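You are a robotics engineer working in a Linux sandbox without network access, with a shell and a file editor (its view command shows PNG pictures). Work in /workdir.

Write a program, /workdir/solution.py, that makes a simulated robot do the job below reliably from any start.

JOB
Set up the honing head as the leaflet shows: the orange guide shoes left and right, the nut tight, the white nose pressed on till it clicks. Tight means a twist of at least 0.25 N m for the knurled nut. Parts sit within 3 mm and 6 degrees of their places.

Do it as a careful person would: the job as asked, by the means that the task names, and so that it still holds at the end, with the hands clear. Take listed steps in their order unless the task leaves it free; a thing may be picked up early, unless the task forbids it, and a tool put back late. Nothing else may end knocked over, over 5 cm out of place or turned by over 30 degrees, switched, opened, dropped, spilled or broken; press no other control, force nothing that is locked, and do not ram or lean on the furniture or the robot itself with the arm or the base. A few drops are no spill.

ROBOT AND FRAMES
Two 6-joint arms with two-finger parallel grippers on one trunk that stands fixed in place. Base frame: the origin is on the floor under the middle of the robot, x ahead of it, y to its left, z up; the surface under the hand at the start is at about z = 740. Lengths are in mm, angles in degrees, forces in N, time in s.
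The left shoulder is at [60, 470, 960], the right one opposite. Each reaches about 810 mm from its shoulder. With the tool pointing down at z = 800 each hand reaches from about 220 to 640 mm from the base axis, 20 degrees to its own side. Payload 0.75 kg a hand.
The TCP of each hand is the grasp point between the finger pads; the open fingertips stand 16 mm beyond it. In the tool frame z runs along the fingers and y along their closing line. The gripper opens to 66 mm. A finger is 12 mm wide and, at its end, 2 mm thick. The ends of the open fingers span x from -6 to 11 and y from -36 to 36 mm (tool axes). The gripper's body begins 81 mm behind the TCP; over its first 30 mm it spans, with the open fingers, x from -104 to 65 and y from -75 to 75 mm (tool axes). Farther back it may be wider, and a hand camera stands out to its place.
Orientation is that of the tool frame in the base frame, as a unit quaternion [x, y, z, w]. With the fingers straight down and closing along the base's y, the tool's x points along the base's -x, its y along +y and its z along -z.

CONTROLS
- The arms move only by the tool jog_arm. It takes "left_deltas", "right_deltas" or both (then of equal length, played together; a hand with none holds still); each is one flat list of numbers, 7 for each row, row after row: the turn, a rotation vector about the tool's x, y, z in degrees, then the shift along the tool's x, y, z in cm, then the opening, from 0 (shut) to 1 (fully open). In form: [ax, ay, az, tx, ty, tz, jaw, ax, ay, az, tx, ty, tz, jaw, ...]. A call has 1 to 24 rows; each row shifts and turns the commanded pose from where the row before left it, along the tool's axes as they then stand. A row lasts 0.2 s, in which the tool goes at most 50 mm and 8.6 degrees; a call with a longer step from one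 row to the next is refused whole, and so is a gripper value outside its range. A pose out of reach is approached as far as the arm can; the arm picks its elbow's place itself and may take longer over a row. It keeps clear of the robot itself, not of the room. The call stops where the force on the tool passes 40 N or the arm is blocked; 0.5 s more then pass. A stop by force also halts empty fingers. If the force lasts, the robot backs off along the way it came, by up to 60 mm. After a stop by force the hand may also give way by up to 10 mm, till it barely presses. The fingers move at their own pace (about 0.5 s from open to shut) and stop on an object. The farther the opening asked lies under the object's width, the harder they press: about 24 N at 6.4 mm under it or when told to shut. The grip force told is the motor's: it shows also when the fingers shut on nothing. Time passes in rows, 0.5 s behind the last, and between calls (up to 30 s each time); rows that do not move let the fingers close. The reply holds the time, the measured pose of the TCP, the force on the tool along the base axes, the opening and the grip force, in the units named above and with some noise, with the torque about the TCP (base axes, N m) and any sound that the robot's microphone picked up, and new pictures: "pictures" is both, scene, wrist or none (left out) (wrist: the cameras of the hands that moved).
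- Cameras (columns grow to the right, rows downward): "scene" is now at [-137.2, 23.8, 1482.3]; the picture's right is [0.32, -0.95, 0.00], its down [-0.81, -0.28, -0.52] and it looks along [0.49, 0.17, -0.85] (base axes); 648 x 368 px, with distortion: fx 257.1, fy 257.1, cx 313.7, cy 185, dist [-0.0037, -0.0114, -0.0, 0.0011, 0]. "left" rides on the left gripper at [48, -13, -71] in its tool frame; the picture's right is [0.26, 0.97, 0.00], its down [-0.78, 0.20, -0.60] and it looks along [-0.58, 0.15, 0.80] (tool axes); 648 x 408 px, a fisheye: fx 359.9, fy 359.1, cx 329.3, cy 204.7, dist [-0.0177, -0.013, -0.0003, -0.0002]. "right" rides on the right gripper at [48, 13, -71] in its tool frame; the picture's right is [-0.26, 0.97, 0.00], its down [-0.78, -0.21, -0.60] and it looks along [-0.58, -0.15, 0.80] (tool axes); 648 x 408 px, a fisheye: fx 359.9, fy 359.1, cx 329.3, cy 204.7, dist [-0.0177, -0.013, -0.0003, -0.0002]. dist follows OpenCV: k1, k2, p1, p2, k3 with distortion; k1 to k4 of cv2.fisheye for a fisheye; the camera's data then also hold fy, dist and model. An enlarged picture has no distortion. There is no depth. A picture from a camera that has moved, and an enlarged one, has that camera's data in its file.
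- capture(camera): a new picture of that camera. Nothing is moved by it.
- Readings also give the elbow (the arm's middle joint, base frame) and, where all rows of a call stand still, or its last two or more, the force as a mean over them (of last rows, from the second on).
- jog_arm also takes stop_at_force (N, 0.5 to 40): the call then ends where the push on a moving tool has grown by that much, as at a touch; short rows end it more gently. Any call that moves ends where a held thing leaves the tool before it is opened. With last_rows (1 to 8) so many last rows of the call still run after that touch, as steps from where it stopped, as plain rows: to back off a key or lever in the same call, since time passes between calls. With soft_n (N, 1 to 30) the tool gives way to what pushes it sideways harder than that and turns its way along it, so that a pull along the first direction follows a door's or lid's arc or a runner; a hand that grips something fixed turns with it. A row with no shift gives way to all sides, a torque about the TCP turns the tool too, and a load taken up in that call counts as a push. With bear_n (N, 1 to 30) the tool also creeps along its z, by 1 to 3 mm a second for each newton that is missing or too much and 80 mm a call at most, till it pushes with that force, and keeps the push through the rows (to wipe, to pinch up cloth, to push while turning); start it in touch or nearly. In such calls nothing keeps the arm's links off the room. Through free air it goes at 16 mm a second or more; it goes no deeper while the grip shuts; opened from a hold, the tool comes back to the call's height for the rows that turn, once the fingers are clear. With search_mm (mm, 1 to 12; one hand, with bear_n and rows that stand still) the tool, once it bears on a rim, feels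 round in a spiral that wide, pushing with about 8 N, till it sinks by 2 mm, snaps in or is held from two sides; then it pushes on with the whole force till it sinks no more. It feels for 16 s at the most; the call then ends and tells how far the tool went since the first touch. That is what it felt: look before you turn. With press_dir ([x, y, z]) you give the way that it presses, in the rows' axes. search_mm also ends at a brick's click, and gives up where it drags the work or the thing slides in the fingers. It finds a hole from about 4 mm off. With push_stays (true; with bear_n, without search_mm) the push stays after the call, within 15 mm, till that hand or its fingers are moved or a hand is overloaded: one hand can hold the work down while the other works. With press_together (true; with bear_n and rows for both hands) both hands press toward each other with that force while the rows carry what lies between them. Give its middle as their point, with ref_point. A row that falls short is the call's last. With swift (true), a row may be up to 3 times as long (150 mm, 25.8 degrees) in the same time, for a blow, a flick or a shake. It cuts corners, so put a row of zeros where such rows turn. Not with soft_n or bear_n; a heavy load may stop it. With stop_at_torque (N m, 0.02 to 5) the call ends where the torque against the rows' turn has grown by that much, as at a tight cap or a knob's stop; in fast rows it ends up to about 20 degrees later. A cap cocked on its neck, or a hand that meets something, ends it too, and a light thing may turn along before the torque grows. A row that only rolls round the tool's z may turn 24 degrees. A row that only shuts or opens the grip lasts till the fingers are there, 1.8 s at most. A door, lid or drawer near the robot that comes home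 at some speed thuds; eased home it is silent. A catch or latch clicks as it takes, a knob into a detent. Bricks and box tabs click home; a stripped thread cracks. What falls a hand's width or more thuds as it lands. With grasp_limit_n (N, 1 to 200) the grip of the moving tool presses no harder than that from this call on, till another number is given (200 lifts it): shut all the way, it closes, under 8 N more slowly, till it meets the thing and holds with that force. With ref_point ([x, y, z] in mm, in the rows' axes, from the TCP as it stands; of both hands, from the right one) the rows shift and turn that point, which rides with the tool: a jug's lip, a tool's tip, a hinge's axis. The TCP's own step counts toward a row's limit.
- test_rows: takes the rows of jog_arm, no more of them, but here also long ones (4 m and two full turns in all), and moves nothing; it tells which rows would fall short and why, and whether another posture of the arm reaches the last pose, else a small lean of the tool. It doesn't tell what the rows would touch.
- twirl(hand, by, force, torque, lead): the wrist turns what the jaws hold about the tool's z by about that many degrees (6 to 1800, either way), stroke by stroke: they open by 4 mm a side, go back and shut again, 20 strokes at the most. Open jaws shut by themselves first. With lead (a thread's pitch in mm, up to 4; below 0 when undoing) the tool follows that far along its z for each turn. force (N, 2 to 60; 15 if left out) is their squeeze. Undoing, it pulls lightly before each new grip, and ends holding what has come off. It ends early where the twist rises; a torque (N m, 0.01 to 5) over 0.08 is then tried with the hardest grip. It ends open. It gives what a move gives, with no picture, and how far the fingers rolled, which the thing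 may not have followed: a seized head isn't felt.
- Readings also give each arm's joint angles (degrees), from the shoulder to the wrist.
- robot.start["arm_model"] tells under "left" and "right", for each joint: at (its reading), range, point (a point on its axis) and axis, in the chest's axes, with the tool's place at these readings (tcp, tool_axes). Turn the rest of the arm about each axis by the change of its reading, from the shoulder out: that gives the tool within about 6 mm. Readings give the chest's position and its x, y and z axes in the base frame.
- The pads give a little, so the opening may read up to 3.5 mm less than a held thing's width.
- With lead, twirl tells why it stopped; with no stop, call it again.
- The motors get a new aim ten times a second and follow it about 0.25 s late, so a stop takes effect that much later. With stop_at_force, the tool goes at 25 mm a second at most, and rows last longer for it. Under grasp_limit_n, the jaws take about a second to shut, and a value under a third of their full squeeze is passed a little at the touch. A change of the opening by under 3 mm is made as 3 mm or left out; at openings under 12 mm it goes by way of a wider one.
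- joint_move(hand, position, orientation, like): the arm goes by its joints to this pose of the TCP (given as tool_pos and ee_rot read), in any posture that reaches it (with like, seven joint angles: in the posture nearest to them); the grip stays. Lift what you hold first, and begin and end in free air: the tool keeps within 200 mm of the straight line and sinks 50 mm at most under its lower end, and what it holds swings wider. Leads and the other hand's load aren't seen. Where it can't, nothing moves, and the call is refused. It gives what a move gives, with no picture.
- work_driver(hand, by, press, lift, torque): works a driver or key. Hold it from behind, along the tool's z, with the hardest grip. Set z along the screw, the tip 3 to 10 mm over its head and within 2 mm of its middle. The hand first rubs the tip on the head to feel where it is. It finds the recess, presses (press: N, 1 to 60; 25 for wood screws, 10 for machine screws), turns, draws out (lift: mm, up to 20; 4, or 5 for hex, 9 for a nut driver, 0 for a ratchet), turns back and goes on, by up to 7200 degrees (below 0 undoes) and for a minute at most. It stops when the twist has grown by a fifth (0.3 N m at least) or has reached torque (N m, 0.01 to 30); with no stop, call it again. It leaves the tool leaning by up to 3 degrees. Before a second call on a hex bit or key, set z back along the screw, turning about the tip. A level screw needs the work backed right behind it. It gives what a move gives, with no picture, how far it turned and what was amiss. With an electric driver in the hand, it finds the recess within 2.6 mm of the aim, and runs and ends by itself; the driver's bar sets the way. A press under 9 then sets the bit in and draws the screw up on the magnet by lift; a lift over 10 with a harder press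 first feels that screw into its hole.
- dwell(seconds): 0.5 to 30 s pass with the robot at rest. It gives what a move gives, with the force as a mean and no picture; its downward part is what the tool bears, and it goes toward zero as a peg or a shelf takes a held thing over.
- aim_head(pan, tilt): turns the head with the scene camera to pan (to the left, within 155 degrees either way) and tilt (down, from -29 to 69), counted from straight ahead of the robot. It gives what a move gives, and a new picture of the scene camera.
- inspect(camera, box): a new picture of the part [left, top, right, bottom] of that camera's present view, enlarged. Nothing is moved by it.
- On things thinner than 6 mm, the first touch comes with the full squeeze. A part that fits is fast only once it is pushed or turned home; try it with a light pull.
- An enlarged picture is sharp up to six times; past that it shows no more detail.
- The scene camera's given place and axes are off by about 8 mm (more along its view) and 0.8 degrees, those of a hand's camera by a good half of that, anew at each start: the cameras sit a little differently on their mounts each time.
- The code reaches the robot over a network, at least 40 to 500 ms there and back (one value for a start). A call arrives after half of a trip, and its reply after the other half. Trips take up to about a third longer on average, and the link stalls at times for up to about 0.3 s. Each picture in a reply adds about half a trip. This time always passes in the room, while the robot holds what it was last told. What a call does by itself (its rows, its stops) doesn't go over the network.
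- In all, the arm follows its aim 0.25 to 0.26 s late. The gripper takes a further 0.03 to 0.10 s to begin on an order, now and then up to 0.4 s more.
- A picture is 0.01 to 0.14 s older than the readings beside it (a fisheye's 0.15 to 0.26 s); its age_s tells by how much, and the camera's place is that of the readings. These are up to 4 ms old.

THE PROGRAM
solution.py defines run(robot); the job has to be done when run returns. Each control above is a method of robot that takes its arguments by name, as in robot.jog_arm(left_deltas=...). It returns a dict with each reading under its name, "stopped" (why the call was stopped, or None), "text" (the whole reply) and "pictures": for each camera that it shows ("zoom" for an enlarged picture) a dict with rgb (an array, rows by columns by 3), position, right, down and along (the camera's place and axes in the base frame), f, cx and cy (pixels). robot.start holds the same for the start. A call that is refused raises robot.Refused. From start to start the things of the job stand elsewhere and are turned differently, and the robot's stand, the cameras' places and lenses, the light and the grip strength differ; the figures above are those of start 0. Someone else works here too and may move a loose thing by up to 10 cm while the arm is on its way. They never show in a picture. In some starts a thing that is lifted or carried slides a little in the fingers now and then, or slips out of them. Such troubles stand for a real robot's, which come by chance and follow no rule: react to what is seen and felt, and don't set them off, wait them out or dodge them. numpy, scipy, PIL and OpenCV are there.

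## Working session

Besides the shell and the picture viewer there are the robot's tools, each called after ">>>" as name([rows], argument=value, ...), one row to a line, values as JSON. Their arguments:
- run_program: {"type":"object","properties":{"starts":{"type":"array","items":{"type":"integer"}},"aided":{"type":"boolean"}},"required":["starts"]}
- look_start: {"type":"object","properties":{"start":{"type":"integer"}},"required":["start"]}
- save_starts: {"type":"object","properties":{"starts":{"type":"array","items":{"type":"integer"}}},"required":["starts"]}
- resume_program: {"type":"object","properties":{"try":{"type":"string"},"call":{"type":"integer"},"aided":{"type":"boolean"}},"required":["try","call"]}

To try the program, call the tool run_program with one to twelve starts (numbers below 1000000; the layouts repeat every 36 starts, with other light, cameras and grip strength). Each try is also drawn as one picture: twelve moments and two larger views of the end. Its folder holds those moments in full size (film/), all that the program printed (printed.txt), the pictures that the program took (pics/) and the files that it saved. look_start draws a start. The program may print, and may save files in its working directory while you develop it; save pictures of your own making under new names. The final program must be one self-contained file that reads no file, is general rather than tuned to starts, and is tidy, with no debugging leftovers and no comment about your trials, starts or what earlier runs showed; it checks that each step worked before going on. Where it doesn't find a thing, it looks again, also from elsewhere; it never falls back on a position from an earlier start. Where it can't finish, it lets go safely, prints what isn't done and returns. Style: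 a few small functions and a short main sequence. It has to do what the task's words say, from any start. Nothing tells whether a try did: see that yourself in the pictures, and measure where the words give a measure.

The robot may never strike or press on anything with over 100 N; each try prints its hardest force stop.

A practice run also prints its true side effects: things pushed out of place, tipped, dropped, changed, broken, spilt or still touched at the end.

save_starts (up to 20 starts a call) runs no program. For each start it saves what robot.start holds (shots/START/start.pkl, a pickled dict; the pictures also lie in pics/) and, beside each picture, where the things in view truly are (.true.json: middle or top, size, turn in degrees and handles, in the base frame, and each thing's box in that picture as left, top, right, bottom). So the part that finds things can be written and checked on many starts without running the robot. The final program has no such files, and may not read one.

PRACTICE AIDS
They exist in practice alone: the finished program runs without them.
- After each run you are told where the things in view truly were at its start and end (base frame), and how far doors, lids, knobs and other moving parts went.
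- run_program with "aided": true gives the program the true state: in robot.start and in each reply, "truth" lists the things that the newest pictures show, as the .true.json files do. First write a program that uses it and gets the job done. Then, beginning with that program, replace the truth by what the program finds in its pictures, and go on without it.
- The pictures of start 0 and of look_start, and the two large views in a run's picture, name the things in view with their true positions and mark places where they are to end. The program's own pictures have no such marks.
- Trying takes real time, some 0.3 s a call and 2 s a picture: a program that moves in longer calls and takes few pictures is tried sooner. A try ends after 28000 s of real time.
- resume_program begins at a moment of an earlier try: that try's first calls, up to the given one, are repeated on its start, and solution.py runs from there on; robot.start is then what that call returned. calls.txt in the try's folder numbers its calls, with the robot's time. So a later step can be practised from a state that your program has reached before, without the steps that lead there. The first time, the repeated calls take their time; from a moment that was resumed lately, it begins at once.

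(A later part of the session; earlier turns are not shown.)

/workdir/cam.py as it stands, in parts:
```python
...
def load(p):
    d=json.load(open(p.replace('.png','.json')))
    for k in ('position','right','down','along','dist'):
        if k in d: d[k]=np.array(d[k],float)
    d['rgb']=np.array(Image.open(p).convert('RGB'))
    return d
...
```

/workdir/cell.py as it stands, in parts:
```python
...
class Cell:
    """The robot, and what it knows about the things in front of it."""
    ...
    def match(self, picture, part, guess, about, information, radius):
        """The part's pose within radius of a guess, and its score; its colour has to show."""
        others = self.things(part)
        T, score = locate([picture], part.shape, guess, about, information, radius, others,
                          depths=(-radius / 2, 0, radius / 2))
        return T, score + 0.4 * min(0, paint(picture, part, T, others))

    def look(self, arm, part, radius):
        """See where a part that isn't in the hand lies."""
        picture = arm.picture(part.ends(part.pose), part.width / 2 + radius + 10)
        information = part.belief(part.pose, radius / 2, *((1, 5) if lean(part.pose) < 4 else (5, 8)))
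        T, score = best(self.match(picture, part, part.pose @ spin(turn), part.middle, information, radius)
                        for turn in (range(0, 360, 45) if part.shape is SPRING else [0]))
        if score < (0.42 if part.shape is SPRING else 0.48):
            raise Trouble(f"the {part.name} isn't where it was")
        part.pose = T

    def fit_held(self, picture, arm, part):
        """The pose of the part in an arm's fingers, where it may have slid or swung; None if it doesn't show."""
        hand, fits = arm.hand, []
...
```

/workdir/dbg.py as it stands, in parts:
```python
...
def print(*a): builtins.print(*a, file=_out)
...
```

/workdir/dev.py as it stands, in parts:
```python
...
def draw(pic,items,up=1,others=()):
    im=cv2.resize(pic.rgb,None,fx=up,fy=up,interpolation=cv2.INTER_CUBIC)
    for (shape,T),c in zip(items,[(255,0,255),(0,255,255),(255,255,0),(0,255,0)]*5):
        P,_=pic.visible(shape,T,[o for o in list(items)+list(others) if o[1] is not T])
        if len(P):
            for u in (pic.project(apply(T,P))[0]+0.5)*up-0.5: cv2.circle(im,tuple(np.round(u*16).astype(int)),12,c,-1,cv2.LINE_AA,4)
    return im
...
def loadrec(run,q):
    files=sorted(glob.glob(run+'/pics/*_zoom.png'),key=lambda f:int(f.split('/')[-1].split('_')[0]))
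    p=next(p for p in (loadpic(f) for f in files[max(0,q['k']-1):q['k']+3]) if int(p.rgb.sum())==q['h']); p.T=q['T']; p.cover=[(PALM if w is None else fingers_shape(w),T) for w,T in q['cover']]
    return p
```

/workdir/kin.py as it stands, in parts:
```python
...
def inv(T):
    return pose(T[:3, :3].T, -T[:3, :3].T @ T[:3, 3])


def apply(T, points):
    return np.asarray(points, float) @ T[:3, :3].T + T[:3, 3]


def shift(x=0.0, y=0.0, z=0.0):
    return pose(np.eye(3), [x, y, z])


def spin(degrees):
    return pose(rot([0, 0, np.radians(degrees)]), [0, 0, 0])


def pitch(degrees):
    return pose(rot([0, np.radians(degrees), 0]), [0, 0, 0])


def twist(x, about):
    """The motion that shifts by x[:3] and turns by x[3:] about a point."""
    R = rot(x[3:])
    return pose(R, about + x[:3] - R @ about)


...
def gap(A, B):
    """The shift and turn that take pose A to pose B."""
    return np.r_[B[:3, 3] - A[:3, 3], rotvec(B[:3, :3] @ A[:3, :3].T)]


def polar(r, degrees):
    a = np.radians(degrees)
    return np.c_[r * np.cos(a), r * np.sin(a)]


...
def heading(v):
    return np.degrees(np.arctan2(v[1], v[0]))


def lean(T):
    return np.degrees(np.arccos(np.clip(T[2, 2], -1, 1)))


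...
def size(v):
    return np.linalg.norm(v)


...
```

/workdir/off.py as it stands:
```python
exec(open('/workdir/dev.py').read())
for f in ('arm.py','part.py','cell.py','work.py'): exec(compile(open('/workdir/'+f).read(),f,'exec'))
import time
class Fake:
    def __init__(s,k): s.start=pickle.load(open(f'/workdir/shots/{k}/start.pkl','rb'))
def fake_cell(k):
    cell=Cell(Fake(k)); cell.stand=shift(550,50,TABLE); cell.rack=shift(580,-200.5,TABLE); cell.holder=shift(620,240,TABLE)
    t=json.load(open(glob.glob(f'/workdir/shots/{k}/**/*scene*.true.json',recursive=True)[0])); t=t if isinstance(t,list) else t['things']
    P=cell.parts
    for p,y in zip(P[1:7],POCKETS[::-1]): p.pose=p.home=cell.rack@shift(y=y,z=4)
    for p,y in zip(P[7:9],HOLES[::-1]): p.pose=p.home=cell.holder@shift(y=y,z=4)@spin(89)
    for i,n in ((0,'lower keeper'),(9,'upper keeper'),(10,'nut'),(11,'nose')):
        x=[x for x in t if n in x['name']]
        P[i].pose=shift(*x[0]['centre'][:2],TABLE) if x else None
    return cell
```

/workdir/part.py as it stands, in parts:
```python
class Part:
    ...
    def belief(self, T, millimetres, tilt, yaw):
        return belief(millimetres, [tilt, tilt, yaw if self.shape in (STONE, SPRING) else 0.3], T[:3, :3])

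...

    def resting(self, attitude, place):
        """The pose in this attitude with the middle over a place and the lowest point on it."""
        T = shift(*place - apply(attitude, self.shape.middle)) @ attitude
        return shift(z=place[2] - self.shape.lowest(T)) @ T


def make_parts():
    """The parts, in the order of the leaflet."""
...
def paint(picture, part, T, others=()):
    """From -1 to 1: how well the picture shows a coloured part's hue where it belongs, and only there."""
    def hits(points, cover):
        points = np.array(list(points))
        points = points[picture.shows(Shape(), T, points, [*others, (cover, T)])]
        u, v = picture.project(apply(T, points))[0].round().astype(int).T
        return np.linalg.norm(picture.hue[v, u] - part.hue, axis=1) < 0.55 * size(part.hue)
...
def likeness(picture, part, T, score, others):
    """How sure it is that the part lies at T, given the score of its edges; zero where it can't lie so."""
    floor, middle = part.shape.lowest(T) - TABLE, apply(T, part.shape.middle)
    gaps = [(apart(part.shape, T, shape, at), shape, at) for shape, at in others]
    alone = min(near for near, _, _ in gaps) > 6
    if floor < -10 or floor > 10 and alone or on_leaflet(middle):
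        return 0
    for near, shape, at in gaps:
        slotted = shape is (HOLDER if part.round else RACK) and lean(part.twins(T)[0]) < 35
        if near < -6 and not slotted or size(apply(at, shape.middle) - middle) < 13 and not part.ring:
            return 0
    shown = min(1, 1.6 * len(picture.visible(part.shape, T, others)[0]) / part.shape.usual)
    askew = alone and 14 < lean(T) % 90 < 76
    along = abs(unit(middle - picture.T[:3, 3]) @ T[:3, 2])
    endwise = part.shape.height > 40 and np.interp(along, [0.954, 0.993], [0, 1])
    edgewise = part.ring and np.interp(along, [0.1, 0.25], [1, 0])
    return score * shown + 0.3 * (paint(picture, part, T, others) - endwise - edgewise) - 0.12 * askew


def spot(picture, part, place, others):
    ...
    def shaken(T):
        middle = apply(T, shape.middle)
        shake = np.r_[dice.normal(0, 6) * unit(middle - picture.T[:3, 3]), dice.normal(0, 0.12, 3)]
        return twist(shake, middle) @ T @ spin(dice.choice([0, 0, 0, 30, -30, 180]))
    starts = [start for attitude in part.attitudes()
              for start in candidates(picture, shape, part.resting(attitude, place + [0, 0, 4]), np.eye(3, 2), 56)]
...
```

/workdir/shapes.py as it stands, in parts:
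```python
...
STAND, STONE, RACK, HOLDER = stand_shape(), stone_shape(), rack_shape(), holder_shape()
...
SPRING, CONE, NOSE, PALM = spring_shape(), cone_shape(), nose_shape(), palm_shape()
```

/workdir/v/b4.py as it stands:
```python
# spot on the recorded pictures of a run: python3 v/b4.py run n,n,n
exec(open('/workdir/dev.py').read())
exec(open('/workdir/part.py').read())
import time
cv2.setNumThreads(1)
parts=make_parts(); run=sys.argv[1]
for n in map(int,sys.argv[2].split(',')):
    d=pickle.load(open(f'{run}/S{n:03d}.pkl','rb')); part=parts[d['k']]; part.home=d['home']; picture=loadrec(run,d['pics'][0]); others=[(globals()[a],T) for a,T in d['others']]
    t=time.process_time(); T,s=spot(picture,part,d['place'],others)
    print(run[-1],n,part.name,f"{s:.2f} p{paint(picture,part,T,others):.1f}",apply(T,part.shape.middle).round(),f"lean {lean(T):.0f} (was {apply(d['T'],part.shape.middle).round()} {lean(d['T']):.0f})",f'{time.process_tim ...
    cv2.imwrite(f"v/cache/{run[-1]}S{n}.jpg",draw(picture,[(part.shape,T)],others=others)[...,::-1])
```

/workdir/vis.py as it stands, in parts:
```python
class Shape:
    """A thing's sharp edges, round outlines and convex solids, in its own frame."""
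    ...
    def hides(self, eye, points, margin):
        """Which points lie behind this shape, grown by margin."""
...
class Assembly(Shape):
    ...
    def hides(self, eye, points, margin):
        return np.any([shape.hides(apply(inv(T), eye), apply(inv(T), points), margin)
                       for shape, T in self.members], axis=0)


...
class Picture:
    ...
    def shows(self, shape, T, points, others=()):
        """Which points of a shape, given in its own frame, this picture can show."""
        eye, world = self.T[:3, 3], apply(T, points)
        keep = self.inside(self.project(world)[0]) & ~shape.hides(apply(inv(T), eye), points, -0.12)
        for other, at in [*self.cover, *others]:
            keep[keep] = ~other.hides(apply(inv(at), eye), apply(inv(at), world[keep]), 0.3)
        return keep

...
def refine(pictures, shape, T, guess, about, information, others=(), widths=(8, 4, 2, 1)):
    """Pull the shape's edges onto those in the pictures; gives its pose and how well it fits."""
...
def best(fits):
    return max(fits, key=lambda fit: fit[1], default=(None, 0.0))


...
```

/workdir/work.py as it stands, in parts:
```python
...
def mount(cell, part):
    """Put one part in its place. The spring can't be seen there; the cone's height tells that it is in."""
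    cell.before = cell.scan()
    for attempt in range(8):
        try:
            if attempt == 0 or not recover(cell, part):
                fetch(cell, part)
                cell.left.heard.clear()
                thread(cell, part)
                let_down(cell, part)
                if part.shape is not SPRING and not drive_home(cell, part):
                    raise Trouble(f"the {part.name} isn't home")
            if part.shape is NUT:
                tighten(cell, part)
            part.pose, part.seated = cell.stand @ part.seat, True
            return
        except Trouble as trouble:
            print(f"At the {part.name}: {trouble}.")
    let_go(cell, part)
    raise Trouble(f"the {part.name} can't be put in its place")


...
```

View /workdir/v/m.png

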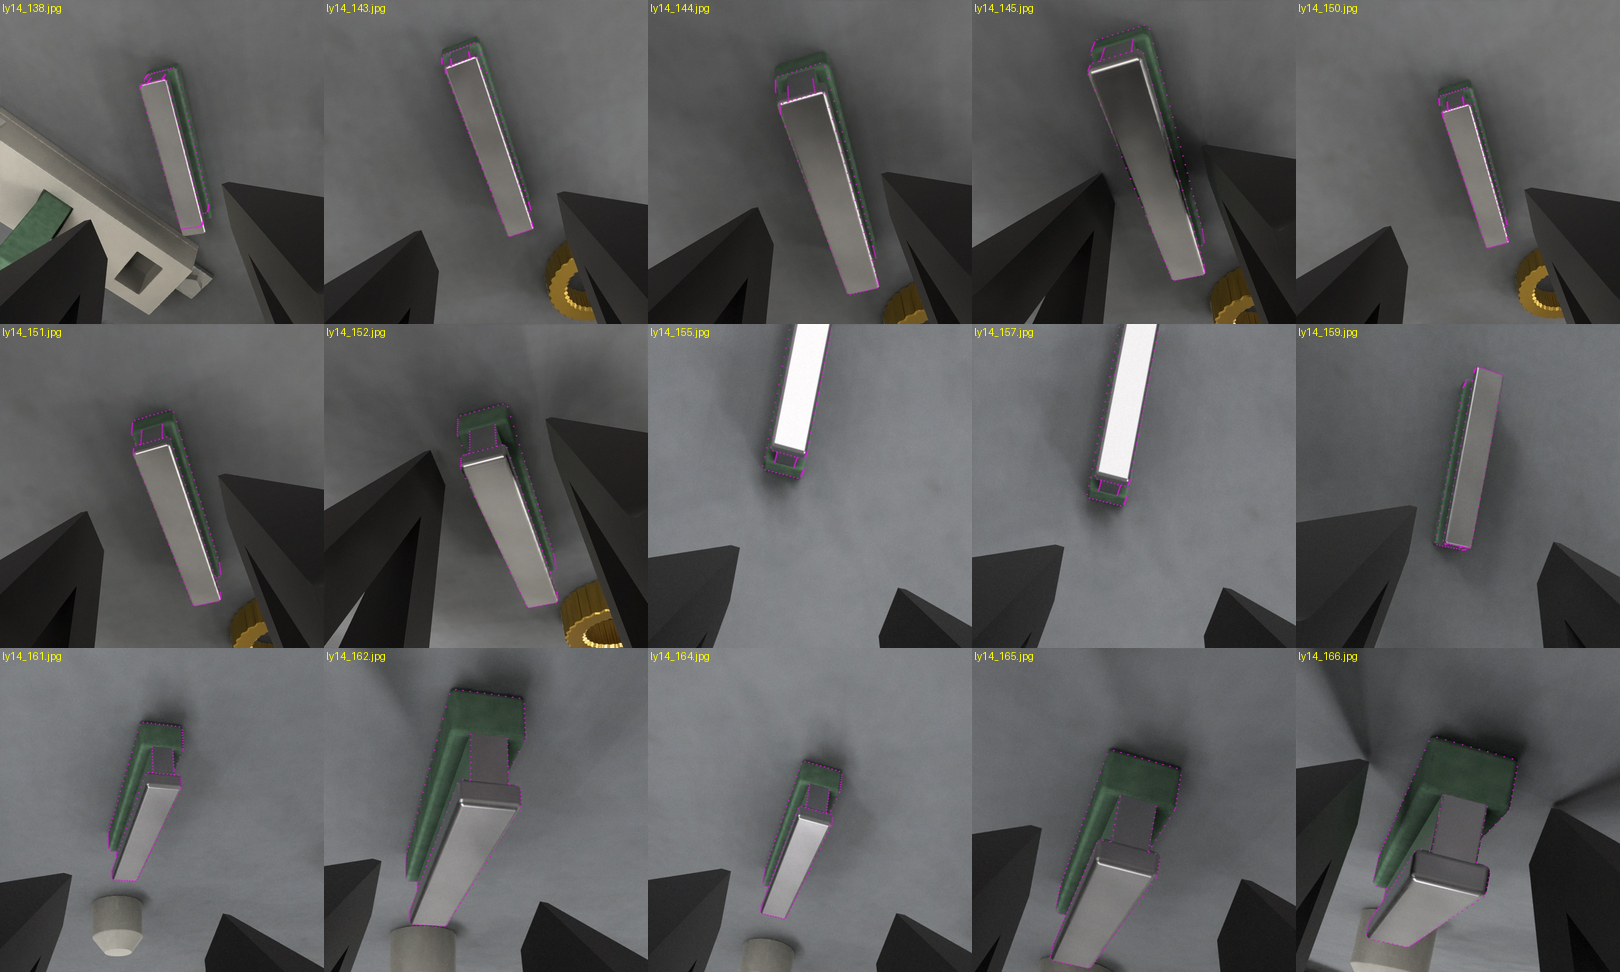

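```bash
cd /workdir && python3 - <<'E'
s=open('part.py').read()
s=s.replace('''    def resting(self, attitude, place):''','''    def lies(self, T):
        return self.shape is STONE and abs(lean(T) - 90) < 25

    def flat(self, T):
        """A stone that lies at about T, turned so that it rests flat on one of its long sides."""
        side = max((0, 85, 180, -85), key=lambda angle: -polar(1, angle)[0] @ T[2, :2])
        attitude = spin(heading(T[:, 2])) @ pitch(90) @ spin(-side)
        return shift(*apply(T, self.shape.middle) - apply(attitude, self.shape.middle)) @ attitude

    def resting(self, attitude, place):''')
s=s.replace('''        points = points[picture.shows(Shape(), T, points, [*others, (cover, T)])]
''','''        behind = cover.hides(apply(inv(T), picture.T[:3, 3]), points, 1.2)
        points = points[picture.shows(Shape(), T, points, others) & ~behind]
''')
s=s.replace('''        return twist(shake, middle) @ T @ spin(dice.choice([0, 0, 0, 30, -30, 180]))
''','''        T = twist(shake, middle) @ T @ spin(dice.choice([0, 0, 0, 30, -30, 180]))
        return part.flat(T) @ shift(z=dice.normal(0, 4)) if part.lies(T) and dice.random() < 0.6 else T
''')
s=s.replace('''    askew = alone and 14 < lean(T) % 90 < 76
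''','''    askew = alone and (14 < lean(T) % 90 < 76 or part.lies(T) and size(gap(T, part.flat(T))[3:]) > 0.1)
''')
open('part.py','w').write(s)
s=open('cell.py').read()
s=s.replace('''                        for turn in (range(0, 360, 45) if part.shape is SPRING else [0]))
''','''                        for turn in (range(0, 360, 45) if part.shape is SPRING else [0]))
        if part.lies(T):
            guesses = [part.flat(T) @ shift(z=z) for z in range(-15, 16, 5)]
            T, score = best([(T, score - 0.05)] + [
                self.match(picture, part, guess, part.middle, belief(radius / 2, [1, 1, 8]), min(radius, 14))
                for guess in guesses])
''')
open('cell.py','w').write(s)
s=open('work.py').read()
s=s.replace("for attempt in range(8):\n        try:","for attempt in range(14):\n        try:")
open('work.py','w').write(s)
E
cat > v/l4.py <<'E'
exec(open('/workdir/off.py').read())
cv2.setNumThreads(1)
parts=make_parts()
L=pickle.load(open('/workdir/v/lying.pkl','rb'))
class A:
    def picture(s,*a): return s.pic
for run,n,r,s in [x for x in L if x[3]<0.82 or '030' in x[0] or x[1] in (201,208)][int(sys.argv[1])::2]:
    d=pickle.load(open(f'{run}/L{n:03d}.pkl','rb')); pic=loadrec(run,d['pics'][0]); others=[(globals()[a],T) for a,T in d['others']]
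    part=max((parts[3],parts[1]),key=lambda p:paint(pic,p,d['T'],others)); part.pose=d['guess']
    c=Cell.__new__(Cell); c.things=lambda *a: others; a=A(); a.pic=pic
    try: c.look(a,part,r); ok=''
    except Trouble: ok='FAIL'
    T=part.pose; roll=lambda T: heading(-T[2,:2]); sc=refine([pic],STONE,T,T,T[:3,3],belief(.01,.01),others,(1,))[1]
    print(run[-11:],n,r,f"old {s:.2f} p{paint(pic,part,d['T'],others):.1f} lean {lean(d['T']):.0f} roll {roll(d['T']):.0f} z {apply(d['T'],part.shape.middle)[2]:.0f} | new {sc:.2f} p{paint(pic,part,T,others):.1f} lean {lean(T):.0f} roll {roll(T):.0f} z {apply(T,part.shape.middle)[2]:.0f}",ok,flush=True)
    cv2.imwrite(f"v/cache/ly{run[-2:]}_{n}.jpg",draw(pic,[(part.shape,T)],others=others)[...,::-1])
E
(python3 v/l4.py 0 > v/o1.txt &) ; python3 v/l4.py 1 > v/o2.txt; sleep 8; cat v/o1.txt v/o2.txt | sort; (python3 v/b4.py runs/030_start14 137,142,146,149 > v/o1.txt &) ; python3 v/b4.py runs/030_start14 156,158,160,163,141; cat v/o1.txt
```

```text
/027_start5 196 25 old 0.79 p0.3 lean 90 roll -179 z 750 | new 0.78 p0.3 lean 90 roll -179 z 750 
/027_start5 201 25 old 0.74 p0.2 lean 87 roll 179 z 750 | new 0.76 p0.2 lean 87 roll 180 z 750 
/027_start5 204 25 old 0.75 p0.0 lean 87 roll -178 z 750 | new 0.74 p0.0 lean 87 roll -178 z 749 
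/027_start5 206 25 old 0.81 p0.2 lean 87 roll 179 z 751 | new 0.82 p0.2 lean 87 roll 179 z 751 
/027_start5 208 4 old 0.80 p0.0 lean 90 roll 180 z 749 | new 0.78 p0.0 lean 90 roll 180 z 749 
/027_start5 210 25 old 0.74 p0.0 lean 87 roll -178 z 749 | new 0.75 p0.0 lean 86 roll -178 z 745 
/027_start5 212 25 old 0.76 p0.0 lean 87 roll 180 z 750 | new 0.74 p0.0 lean 87 roll 179 z 751 
/027_start9 95 6 old 0.76 p0.8 lean 91 roll -84 z 749 | new 0.73 p0.8 lean 91 roll -83 z 749 
/028_start8 123 25 old 0.80 p0.9 lean 62 roll 2 z 764 | new 0.80 p0.9 lean 62 roll 2 z 764 
/028_start8 124 6 old 0.79 p0.9 lean 62 roll 2 z 764 | new 0.79 p0.9 lean 62 roll 2 z 764 
/028_start8 125 4 old 0.81 p0.9 lean 61 roll 2 z 764 | new 0.81 p0.9 lean 61 roll 2 z 764 
/028_start8 156 25 old 0.75 p0.9 lean 90 roll -0 z 754 | new 0.76 p0.9 lean 89 roll -0 z 752 
/028_start8 157 6 old 0.77 p0.9 lean 90 roll -0 z 754 | new 0.77 p0.9 lean 90 roll -0 z 754 
/028_start8 39 25 old 0.65 p-0.2 lean 92 roll -177 z 745 | new 0.70 p-0.2 lean 88 roll -180 z 752 
/028_start8 41 25 old 0.74 p0.3 lean 85 roll -179 z 748 | new 0.74 p0.3 lean 90 roll 180 z 751 
/028_start8 42 6 old 0.72 p0.0 lean 86 roll 179 z 748 | new 0.82 p0.0 lean 91 roll 179 z 746 
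030_start14 138 25 old 0.81 p0.0 lean 99 roll 166 z 743 | new 0.79 p0.0 lean 99 roll 166 z 743 
030_start14 139 6 old 0.04 p-0.2 lean 95 roll 164 z 742 | new 0.02 p-0.2 lean 99 roll 166 z 743 FAIL
030_start14 143 25 old 0.78 p0.0 lean 78 roll 180 z 740 | new 0.81 p0.0 lean 90 roll -178 z 750 
030_start14 144 6 old 0.66 p0.2 lean 83 roll -180 z 746 | new 0.71 p0.3 lean 90 roll -178 z 750 
030_start14 145 4 old 0.60 p0.0 lean 79 roll 180 z 744 | new 0.58 p0.2 lean 91 roll -179 z 747 
030_start14 150 25 old 0.68 p0.3 lean 84 roll 178 z 758 | new 0.78 p0.2 lean 91 roll 178 z 747 
030_start14 151 6 old 0.59 p0.3 lean 86 roll 180 z 755 | new 0.70 p0.3 lean 89 roll -180 z 754 
030_start14 152 4 old 0.75 p0.3 lean 89 roll -180 z 753 | new 0.77 p0.3 lean 89 roll -180 z 753 
030_start14 155 25 old 0.46 p-0.2 lean 90 roll -180 z 752 | new 0.74 p-0.3 lean 90 roll -180 z 755 
030_start14 157 25 old 0.61 p-0.3 lean 94 roll -180 z 754 | new 0.75 p0.3 lean 90 roll -180 z 754 
030_start14 159 25 old 0.64 p0.0 lean 87 roll 175 z 754 | new 0.76 p0.0 lean 91 roll 176 z 750 
030_start14 161 25 old 0.55 p0.5 lean 89 roll -169 z 753 | new 0.71 p0.8 lean 90 roll -180 z 755 
030_start14 162 6 old 0.47 p0.7 lean 89 roll -170 z 753 | new 0.76 p0.8 lean 90 roll 180 z 756 
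030_start14 164 25 old 0.68 p0.7 lean 82 roll -180 z 745 | new 0.77 p0.7 lean 89 roll 180 z 756 
030_start14 165 6 old 0.57 p0.7 lean 84 roll 179 z 751 | new 0.78 p0.7 lean 90 roll 180 z 756 
030_start14 166 4 old 0.51 p0.8 lean 83 roll 178 z 752 | new 0.82 p0.8 lean 90 roll 180 z 755 
4 156 stone 0.86 p0.2 [381.  54. 749.] lean 89 (was [380.  51. 757.] 94) 27s
4 158 stone 0.87 p0.8 [381.  51. 755.] lean 86 (was [381.  51. 755.] 86) 25s
4 160 stone 0.96 p0.8 [382.  48. 751.] lean 91 (was [383.  47. 751.] 92) 27s
4 163 stone 0.84 p0.2 [383.  50. 748.] lean 88 (was [382.  49. 749.] 77) 25s
4 141 stone 0.59 p0.0 [ 596. -132.  751.] lean 84 (was [574. -94. 768.] 86) 24s
4 137 stone 0.87 p0.8 [526. -85. 743.] lean 92 (was [525. -82. 753.] 88) 27s
4 142 stone 1.06 p0.8 [433. -92. 747.] lean 85 (was [433. -91. 745.] 98) 25s
4 146 stone 0.75 p0.0 [432. -96. 750.] lean 92 (was [433. -96. 749.] 88) 27s
4 149 stone 0.91 p0.2 [435. -94. 748.] lean 89 (was [432. -96. 755.] 94) 28s
```

```bash
cd /workdir && for s in 14 15 16 17; do echo "=== $s"; grep -v "^    [lr] #" runs/030_start$s/log.txt | awk '/^MOUNT/{p=($2=="black"||$2=="red"||$2=="nut"||$2=="nose"||$2=="feed")} p' | grep -v "^  L\|settle\|lower \|<scan\|CHECK\|<pick\|<thread\|>thread" | awk '/<height_over_seat.* nut/{n++; if(n>3) next} {print}' | cut -c1-150; done
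```

```text
=== 14
MOUNT black ring 26
>pick #29 black ring left part [448.2 164.9 745. ] lean 0 hand [448.2 164.9 744.5] az -83 t 30 low g30 e20
FORCED offset black ring 2 0
<watch #55 [ 0.81 -0.25 42.64] [-0.23 -0.08] 1s
<watch #63 [ 2.   -1.54  7.17] [-0.05  0.43] 1s
<watch #80 [-0.45 -0.07 -6.82] [9.17 6.47] 3s
<height_over_seat #87 black ring -0.9521176658101922 [-0.05 -0.08 -0.95] lean 0.5 4s
MOUNT feed cone 1067
>pick #1073 feed cone left part [619.4 233.6 774.8] lean 0 hand [619.4 233.6 796. ] az -46 t 30 low g30 e20
<watch #1107 [ 4.35  2.5  15.42] [0.19 0.66] 1s
<watch #1112 [-0.37 -1.02  7.28] [-0.23  0.03] 1s
<watch #1122 [-0.04 -0.86 -5.18] [-0.74 -0.14] 1s
<height_over_seat #1137 feed cone 0.4923815717643265 [-0.55 -0.14  0.49] lean 0.3 2s
MOUNT red ring 1137
>pick #1143 red ring left part [466.2 286.4 745. ] lean 0 hand [466.2 286.4 744.5] az -68 t 30 low g30 e20
FORCED offset red ring 2 0
<watch #1164 [ 1.65  0.31 43.52] [-0.07 -0.02] 2s
<watch #1172 [ 2.15 -2.1   7.7 ] [0.73 0.32] 2s
<watch #1184 [-0.14  0.51 -7.01] [9.96 4.25] 3s
<height_over_seat #1193 red ring -0.11499594609836095 [ 0.32 -0.12 -0.11] lean 0.6 3s
MOUNT nut 1193
>pick #1199 nut left part [462.7 -29.7 746.5] lean 0 hand [462.7 -29.7 745. ] az -48 t 30 low g30 e13
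<watch #1220 [-3.42 -1.65 47.13] [-0.13  0.22] 2s
FORCED drop of nut #1220 at [547.  66. 927.]
At the nut: forced.
<height_over_seat #1230 nut 5.903073034644422 [-0.18  0.    5.9 ] lean 1.3 2s
<height_over_seat #1233 nut 5.892501091703934 [-0.18  0.01  5.89] lean 1.3 2s
<height_over_seat #1239 nut 5.793924247911605 [-0.17  0.03  5.79] lean 1.1 1s
<wrench #1347 0.59 0s
MOUNT nose 1349
>pick #1353 nose left part [341.  -44.8 752.8] lean 0 hand [341.  -44.8 748. ] az -94 t 30 low g30 e20
<watch #1378 [-1.4   0.91 19.41] [-1.07 -0.31] 3s
<watch #1384 [-0.69  0.01  3.69] [1.02 0.55] 3s
<watch #1399 [ 0.53 -1.2  -1.57] [0.25 0.3 ] 3s
<watch #1402 [-0.78  2.15 -2.03] [1.13 0.29] 3s
<watch #1415 [ 0.64 -1.42 -1.32] [-0.47 -0.73] 3s
<watch #1418 [-0.98  0.76  4.95] [ 0.4  -0.35] 2s
<watch #1427 [ 0.58 -1.21 -1.54] [-0.67 -0.52] 3s
<watch #1430 [0.3  2.21 5.54] [ 0.26 -0.23] 3s
<watch #1438 [ 0.62 -1.04 -1.7 ] [-0.78 -0.54] 3s
<watch #1441 [-1.31  1.41  0.65] [ 0.96 -0.  ] 3s
<watch #1456 [ 0.12 -0.8  -1.79] [ 0.13 -0.31] 3s
<watch #1459 [0.26 1.47 8.41] [ 0.32 -0.5 ] 3s
<watch #1469 [ 1.41 -2.31  0.53] [-2.11 -1.13] 3s
<watch #1472 [-1.25  1.34 -3.97] [1.24 0.57] 3s
<watch #1483 [-0.33  0.37 -5.78] [1.57 0.63] 3s
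<height_over_seat #1491 nose 1.5124484212639118 [-0.27 -0.14  1.51] lean 0.3 3s
>press #1491 nose 20
   HEARD 1513 heard: snap
<height_over_seat #1518 nose 0.2954816937466376 [-0.59  0.1   0.3 ] lean 0.6 3s
The honing head is set up.
=== 15
MOUNT black ring 17
>pick #23 black ring left part [489.6 196.8 745. ] lean 0 hand [489.6 196.8 744.5] az -75 t 30 low g30 e20
FORCED offset black ring 2 180
<watch #43 [-0.57  2.33 40.  ] [ 0.52 -0.19] 1s
<watch #51 [-0.87  1.16  6.92] [0.53 0.53] 1s
<watch #63 [-0.41  0.32 -5.33] [0.03 0.23] 1s
<height_over_seat #84 black ring -1.029684661656006 [-0.34 -0.1  -1.03] lean 0.8 4s
MOUNT feed cone 823
>pick #829 feed cone left part [618.  220.7 774.8] lean 0 hand [618.  220.7 796. ] az -45 t 30 low g30 e20
<watch #858 [ 4.06  0.57 15.6 ] [0.67 0.31] 1s
<watch #863 [ 0.78 -0.33  7.44] [-0.66  0.15] 1s
<watch #872 [ 0.25 -0.62 -4.11] [-0.66 -0.68] 1s
<height_over_seat #885 feed cone 0.5007514408933957 [-0.33  0.35  0.5 ] lean 0.4 2s
MOUNT red ring 885
>pick #891 red ring left part [539.2 325.4 745. ] lean 0 hand [539.2 325.4 744.5] az -60 t 30 low g30 e20
FORCED offset red ring 2 180
<watch #913 [ 0.99  3.34 41.27] [0.22 0.41] 2s
<watch #922 [-1.07  0.46  7.88] [-0.97 -1.28] 2s
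<watch #933 [-0.09  0.3  -4.44] [-0.91 -0.98] 2s
<height_over_seat #943 red ring -0.06000504204007484 [ 0.54  0.03 -0.06] lean 0.5 2s
MOUNT nut 943
>pick #949 nut left part [368.6 -20.4 746.5] lean 0 hand [368.6 -20.4 745. ] az -21 t 30 low g30 e20
FORCED offset nut 2 0
<watch #970 [-1.67 -3.38 44.68] [-0.22  0.01] 2s
<watch #980 [ 2.53 -1.64  7.28] [0.42 0.27] 2s
<watch #995 [-0.14 -0.98 -2.28] [8.48 9.5 ] 4s
<height_over_seat #1007 nut 5.939282221313533 [-0.58 -0.15  5.94] lean 1.0 2s
<height_over_seat #1013 nut 5.927407934648386 [-0.62 -0.19  5.93] lean 1.1 1s
<height_over_seat #1019 nut 5.33160278571529 [-0.15 -0.02  5.33] lean 0.7 1s
<wrench #1134 0.54 0s
MOUNT nose 1136
>pick #1140 nose right part [ 458.5 -102.2  752.8] lean 0 hand [ 458.5 -102.2  748. ] az 0 t 25 low g25 e20
<free_place #1155 [355. -20. 740.] lean 0 rest 0 hand [355.1 -19.9 746.6] az -0 t 25 low 2s
<set_down #1169 [356.6  -20.69 752.77] 2s
>pick #1169 nose left part [356.6 -20.7 752.8] lean 0 hand [356.6 -20.7 748. ] az -31 t 30 low g30 e20
<watch #1190 [-2.84 -0.06 16.43] [0.1  0.61] 3s
<watch #1194 [ 0.49 -0.97  7.44] [0.07 0.25] 3s
<watch #1208 [-0.76  0.91 -7.6 ] [0.19 0.46] 3s
<height_over_seat #1219 nose 1.4286907666730713 [-0.27 -0.29  1.43] lean 0.4 3s
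>press #1219 nose 20
   HEARD 1236 heard: snap
<height_over_seat #1241 nose 0.2363599635840501 [-0.51  0.15  0.24] lean 0.2 3s
The honing head is set up.
=== 16
MOUNT black ring 17
>pick #23 black ring left part [466.9 144.3 745. ] lean 0 hand [466.9 144.3 744.5] az 4 t 30 low g30 e20
FORCED offset black ring 2 90
<watch #45 [ 1.41 -0.54 40.52] [-0.03  0.92] 1s
<watch #54 [1.94 1.79 7.11] [-0.07 -0.99] 1s
<watch #70 [ 0.35  0.21 -6.13] [-0.39 -1.46] 1s
<height_over_seat #88 black ring -0.9934081339715704 [ 0.05  0.48 -0.99] lean 0.4 3s
MOUNT feed cone 850
>pick #856 feed cone left part [622.3 203.1 774.8] lean 0 hand [622.3 203.1 796. ] az -45 t 30 low g30 e20
<watch #885 [ 4.73  2.78 19.2 ] [0.04 0.5 ] 1s
<watch #888 [-1.33 -0.66  6.79] [0.28 0.18] 1s
<watch #897 [-0.31  0.71 -6.76] [-0.23 -0.2 ] 1s
<height_over_seat #910 feed cone 0.5390858451168015 [-0.05 -0.38  0.54] lean 0.4 2s
MOUNT red ring 910
>pick #916 red ring left part [514.2 265.5 745. ] lean 0 hand [514.2 265.5 744.5] az -64 t 30 low g30 e20
<watch #936 [ 2.27  3.66 40.95] [0.17 0.16] 2s
FORCED drop of red ring #936 at [551.  41. 920.]
At the red ring: forced.
<height_over_seat #946 red ring 18.37325663448223 [-0.6  -0.12 18.37] lean 26.0 8s
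<height_over_seat #949 red ring 18.15889850981125 [-0.43 -0.28 18.16] lean 26.0 9s
>pick #949 red ring left part [549.6  38.3 874.1] lean 26 hand [549.5  38.1 873.7] az -45 t 24 low g35 e12
<free_place #965 [355. -20. 742.] lean 4 rest 0 hand [354.8 -21.  748.2] az -105 t 30 low 2s
<set_down #983 [356.52 -21.04 744.97] 3s
>pick #983 red ring left part [356.5 -21.  745. ] lean 0 hand [356.5 -21.  744.5] az -15 t 30 low g30 e20
<watch #1009 [-2.84 -3.36 42.7 ] [-0.06  0.12] 2s
<watch #1018 [0.57 0.12 7.6 ] [0.01 0.66] 2s
<watch #1025 [ 0.17 -0.2  -5.24] [-0.16  0.73] 2s
<height_over_seat #1036 red ring -0.10197953100009727 [-0.05 -0.62 -0.1 ] lean 0.5 3s
MOUNT nut 1036
>pick #1042 nut left part [ 439.2 -107.1  746.5] lean 0 hand [ 439.2 -107.1  745. ] az -56 t 30 low g30 e5
FORCED offset nut 2 180
<watch #1064 [-7.77  0.75 38.97] [ 0.71 -0.01] 2s
<watch #1074 [-0.47  1.79  6.32] [-0.92 -0.8 ] 2s
<watch #1081 [-0.43  0.23 -5.68] [-0.19 -0.57] 2s
<height_over_seat #1100 nut 5.988869323895642 [-0.36  0.13  5.99] lean 1.2 2s
<height_over_seat #1106 nut 5.39410871605628 [0.19 0.25 5.39] lean 0.9 1s
<height_over_seat #1114 nut 5.319595964006453 [0.02 0.26 5.32] lean 0.9 1s
<wrench #1225 0.52 0s
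MOUNT nose 1227
>pick #1231 nose right part [ 536.2 -154.1  752.8] lean 0 hand [ 536.2 -154.1  748. ] az -4 t 25 low g25 e20
<free_place #1246 [380. -20. 740.] lean 0 rest 0 hand [380.4 -20.  748.9] az 0 t 25 low 2s
<set_down #1270 [380.98 -17.52 752.77] 3s
>pick #1270 nose left part [381.  -17.5 752.8] lean 0 hand [381.  -17.5 748. ] az -15 t 30 low g30 e20
<watch #1296 [-1.85 -0.83 15.88] [-0.66  0.16] 3s
<watch #1301 [-0.12 -0.58  6.47] [-0.63  0.47] 3s
<watch #1314 [-0.99  0.86 -5.16] [-0.7   0.64] 3s
<height_over_seat #1325 nose 1.4871455741549653 [-0.25 -0.37  1.49] lean 0.2 3s
>press #1325 nose 20
   HEARD 1337 heard: snap
<height_over_seat #1342 nose 0.2840767617007032 [-0.78  0.16  0.28] lean 0.3 3s
The honing head is set up.
=== 17
MOUNT black ring 17
>pick #22 black ring left part [419.8 140.7 745. ] lean 0 hand [419.8 140.7 744.5] az 0 t 30 low g30 e20
<watch #43 [-0.11 -1.77 43.4 ] [-0.15  0.47] 1s
<watch #52 [0.42 0.1  6.44] [-0.43 -0.91] 1s
<watch #67 [ 0.51 -0.2  -5.3 ] [-0.39 -0.44] 1s
<height_over_seat #86 black ring -0.97500958846922 [-0.12  0.07 -0.98] lean 0.5 3s
MOUNT feed cone 856
>pick #862 feed cone left part [627.5 219.  774.8] lean 0 hand [627.5 219.  796. ] az -46 t 30 low g30 e20
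FORCED offset feed cone 3 0
<watch #891 [ 4.83 -4.21 18.01] [0.04 0.85] 1s
<watch #895 [ 2.2  -2.5   7.51] [-0.13 -0.23] 1s
<watch #913 [ 3.93 -3.01  0.48] [-1.51  0.22] 1s
<watch #916 [-1.85  0.77 -5.13] [-0.45 -0.22] 1s
<watch #930 [ 0.14  0.27 -5.86] [ 0.34 -0.4 ] 1s
<height_over_seat #950 feed cone 0.49100486575582636 [-0.21  0.23  0.49] lean 0.1 2s
MOUNT red ring 950
>pick #956 red ring left part [510.2 349.  745. ] lean 0 hand [510.2 349.  744.5] az -60 t 30 low g30 e20
FORCED offset red ring 2.5 40
<watch #978 [ 4.42  1.35 44.02] [-0.16  0.08] 2s
<watch #991 [3.49 0.62 6.79] [0.89 0.66] 2s
<watch #1004 [ 3.19 -0.96  0.46] [0.27 0.21] 2s
<watch #1007 [-0.56  0.18 -2.45] [0.37 0.64] 2s
<watch #1025 [ 0.75 -0.63 -1.79] [2.48 3.03] 2s
<watch #1028 [-1.28 -0.11  8.15] [0.57 1.07] 2s
<watch #1042 [ 0.03  0.43 -5.18] [-0.18  0.21] 2s
<height_over_seat #1052 red ring -0.1190595061783597 [-0.35 -0.03 -0.12] lean 0.7 3s
MOUNT nut 1052
>pick #1058 nut left part [428.5  -3.4 746.5] lean 0 hand [428.5  -3.4 745. ] az -36 t 30 low g30 e19
At the nut: the nut isn't where it was.
>find #1067 nut [429.41  -3.4  747.5 ]
<changes #1071 [[423.0, -8.0], [345.0, 35.0]] 0s
<spot #1074 S279 place [423.  -8. 740.] sure 0.12 at [370.  43. 752.] lean 81 15s
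<spot #1079 S280 place [345.  35. 740.] sure 1.05 at [349.  40. 746.] lean 1 16s
<find #1079 True [349.35  39.62 745.76] lean 1 32s
>pick #1079 nut left part [349.3  39.6 745.8] lean 1 hand [349.3  39.6 744.3] az -9 t 29 low g30 e20
FORCED offset nut 2.5 90
<watch #1104 [-0.44 -1.24 45.96] [-0.32  0.22] 2s
<watch #1115 [2.26 1.51 7.57] [0.17 0.26] 2s
<watch #1127 [3.26 0.35 0.4 ] [0.02 1.19] 2s
<watch #1130 [-3.21  0.51  1.92] [0.23 0.68] 2s
<watch #1143 [ 0.18 -0.22 -6.46] [0.09 0.85] 2s
<height_over_seat #1151 nut 5.968314390795399 [ 0.08 -0.3   5.97] lean 1.5 3s
<height_over_seat #1157 nut 5.490833286285806 [ 0.72 -0.2   5.49] lean 0.6 1s
<height_over_seat #1164 nut 5.322532796693849 [ 0.79 -0.13  5.32] lean 0.4 1s
<wrench #1273 0.56 0s
MOUNT nose 1275
>pick #1279 nose left part [ 402.2 -110.3  752.8] lean 0 hand [ 402.2 -110.3  748. ] az -60 t 30 low g30 e6
FORCED offset nose 2 0
<watch #1304 [-1.03 -1.36 36.74] [-1.76 -0.07] 3s
<watch #1309 [ 0.47 -2.59  5.23] [0.37 0.19] 3s
<watch #1326 [ 3.27 -2.26  0.38] [-1.   -0.52] 3s
<watch #1329 [-1.66  0.32  8.02] [-0.05 -0.21] 3s
<watch #1337 [ 1.88 -1.03 -0.85] [-1.28 -0.36] 3s
<watch #1340 [ 0.84 -0.77  6.18] [0.1  0.21] 3s
<watch #1359 [ 1.22 -1.06 -1.85] [0.87 0.64] 3s
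<watch #1362 [-1.14 -0.2   3.44] [0.25 0.55] 3s
<watch #1372 [ 1.46 -0.65 -1.65] [-1.12 -0.53] 3s
<watch #1375 [-1.8   0.84  2.88] [0.24 0.54] 3s
<watch #1396 [ 0.64 -0.71 -1.74] [-0.37  0.09] 3s
<watch #1399 [-2.28  0.88 -0.27] [0.51 0.83] 3s
<watch #1414 [ 2.56 -1.53 -0.13] [-0.35 -0.06] 2s
<watch #1417 [-1.68 -3.05  7.13] [-0.12 -0.08] 2s
<watch #1434 [ 0.07  0.4  -7.47] [-1.31 -0.83] 2s
<height_over_seat #1443 nose 1.4722581496438352 [-0.6   0.17  1.47] lean 0.2 2s
>press #1443 nose 20
   HEARD 1471 heard: snap
<height_over_seat #1476 nose 0.2835297251724569 [-0.5  -0.01  0.28] lean 0.7 3s
The honing head is set up.
```

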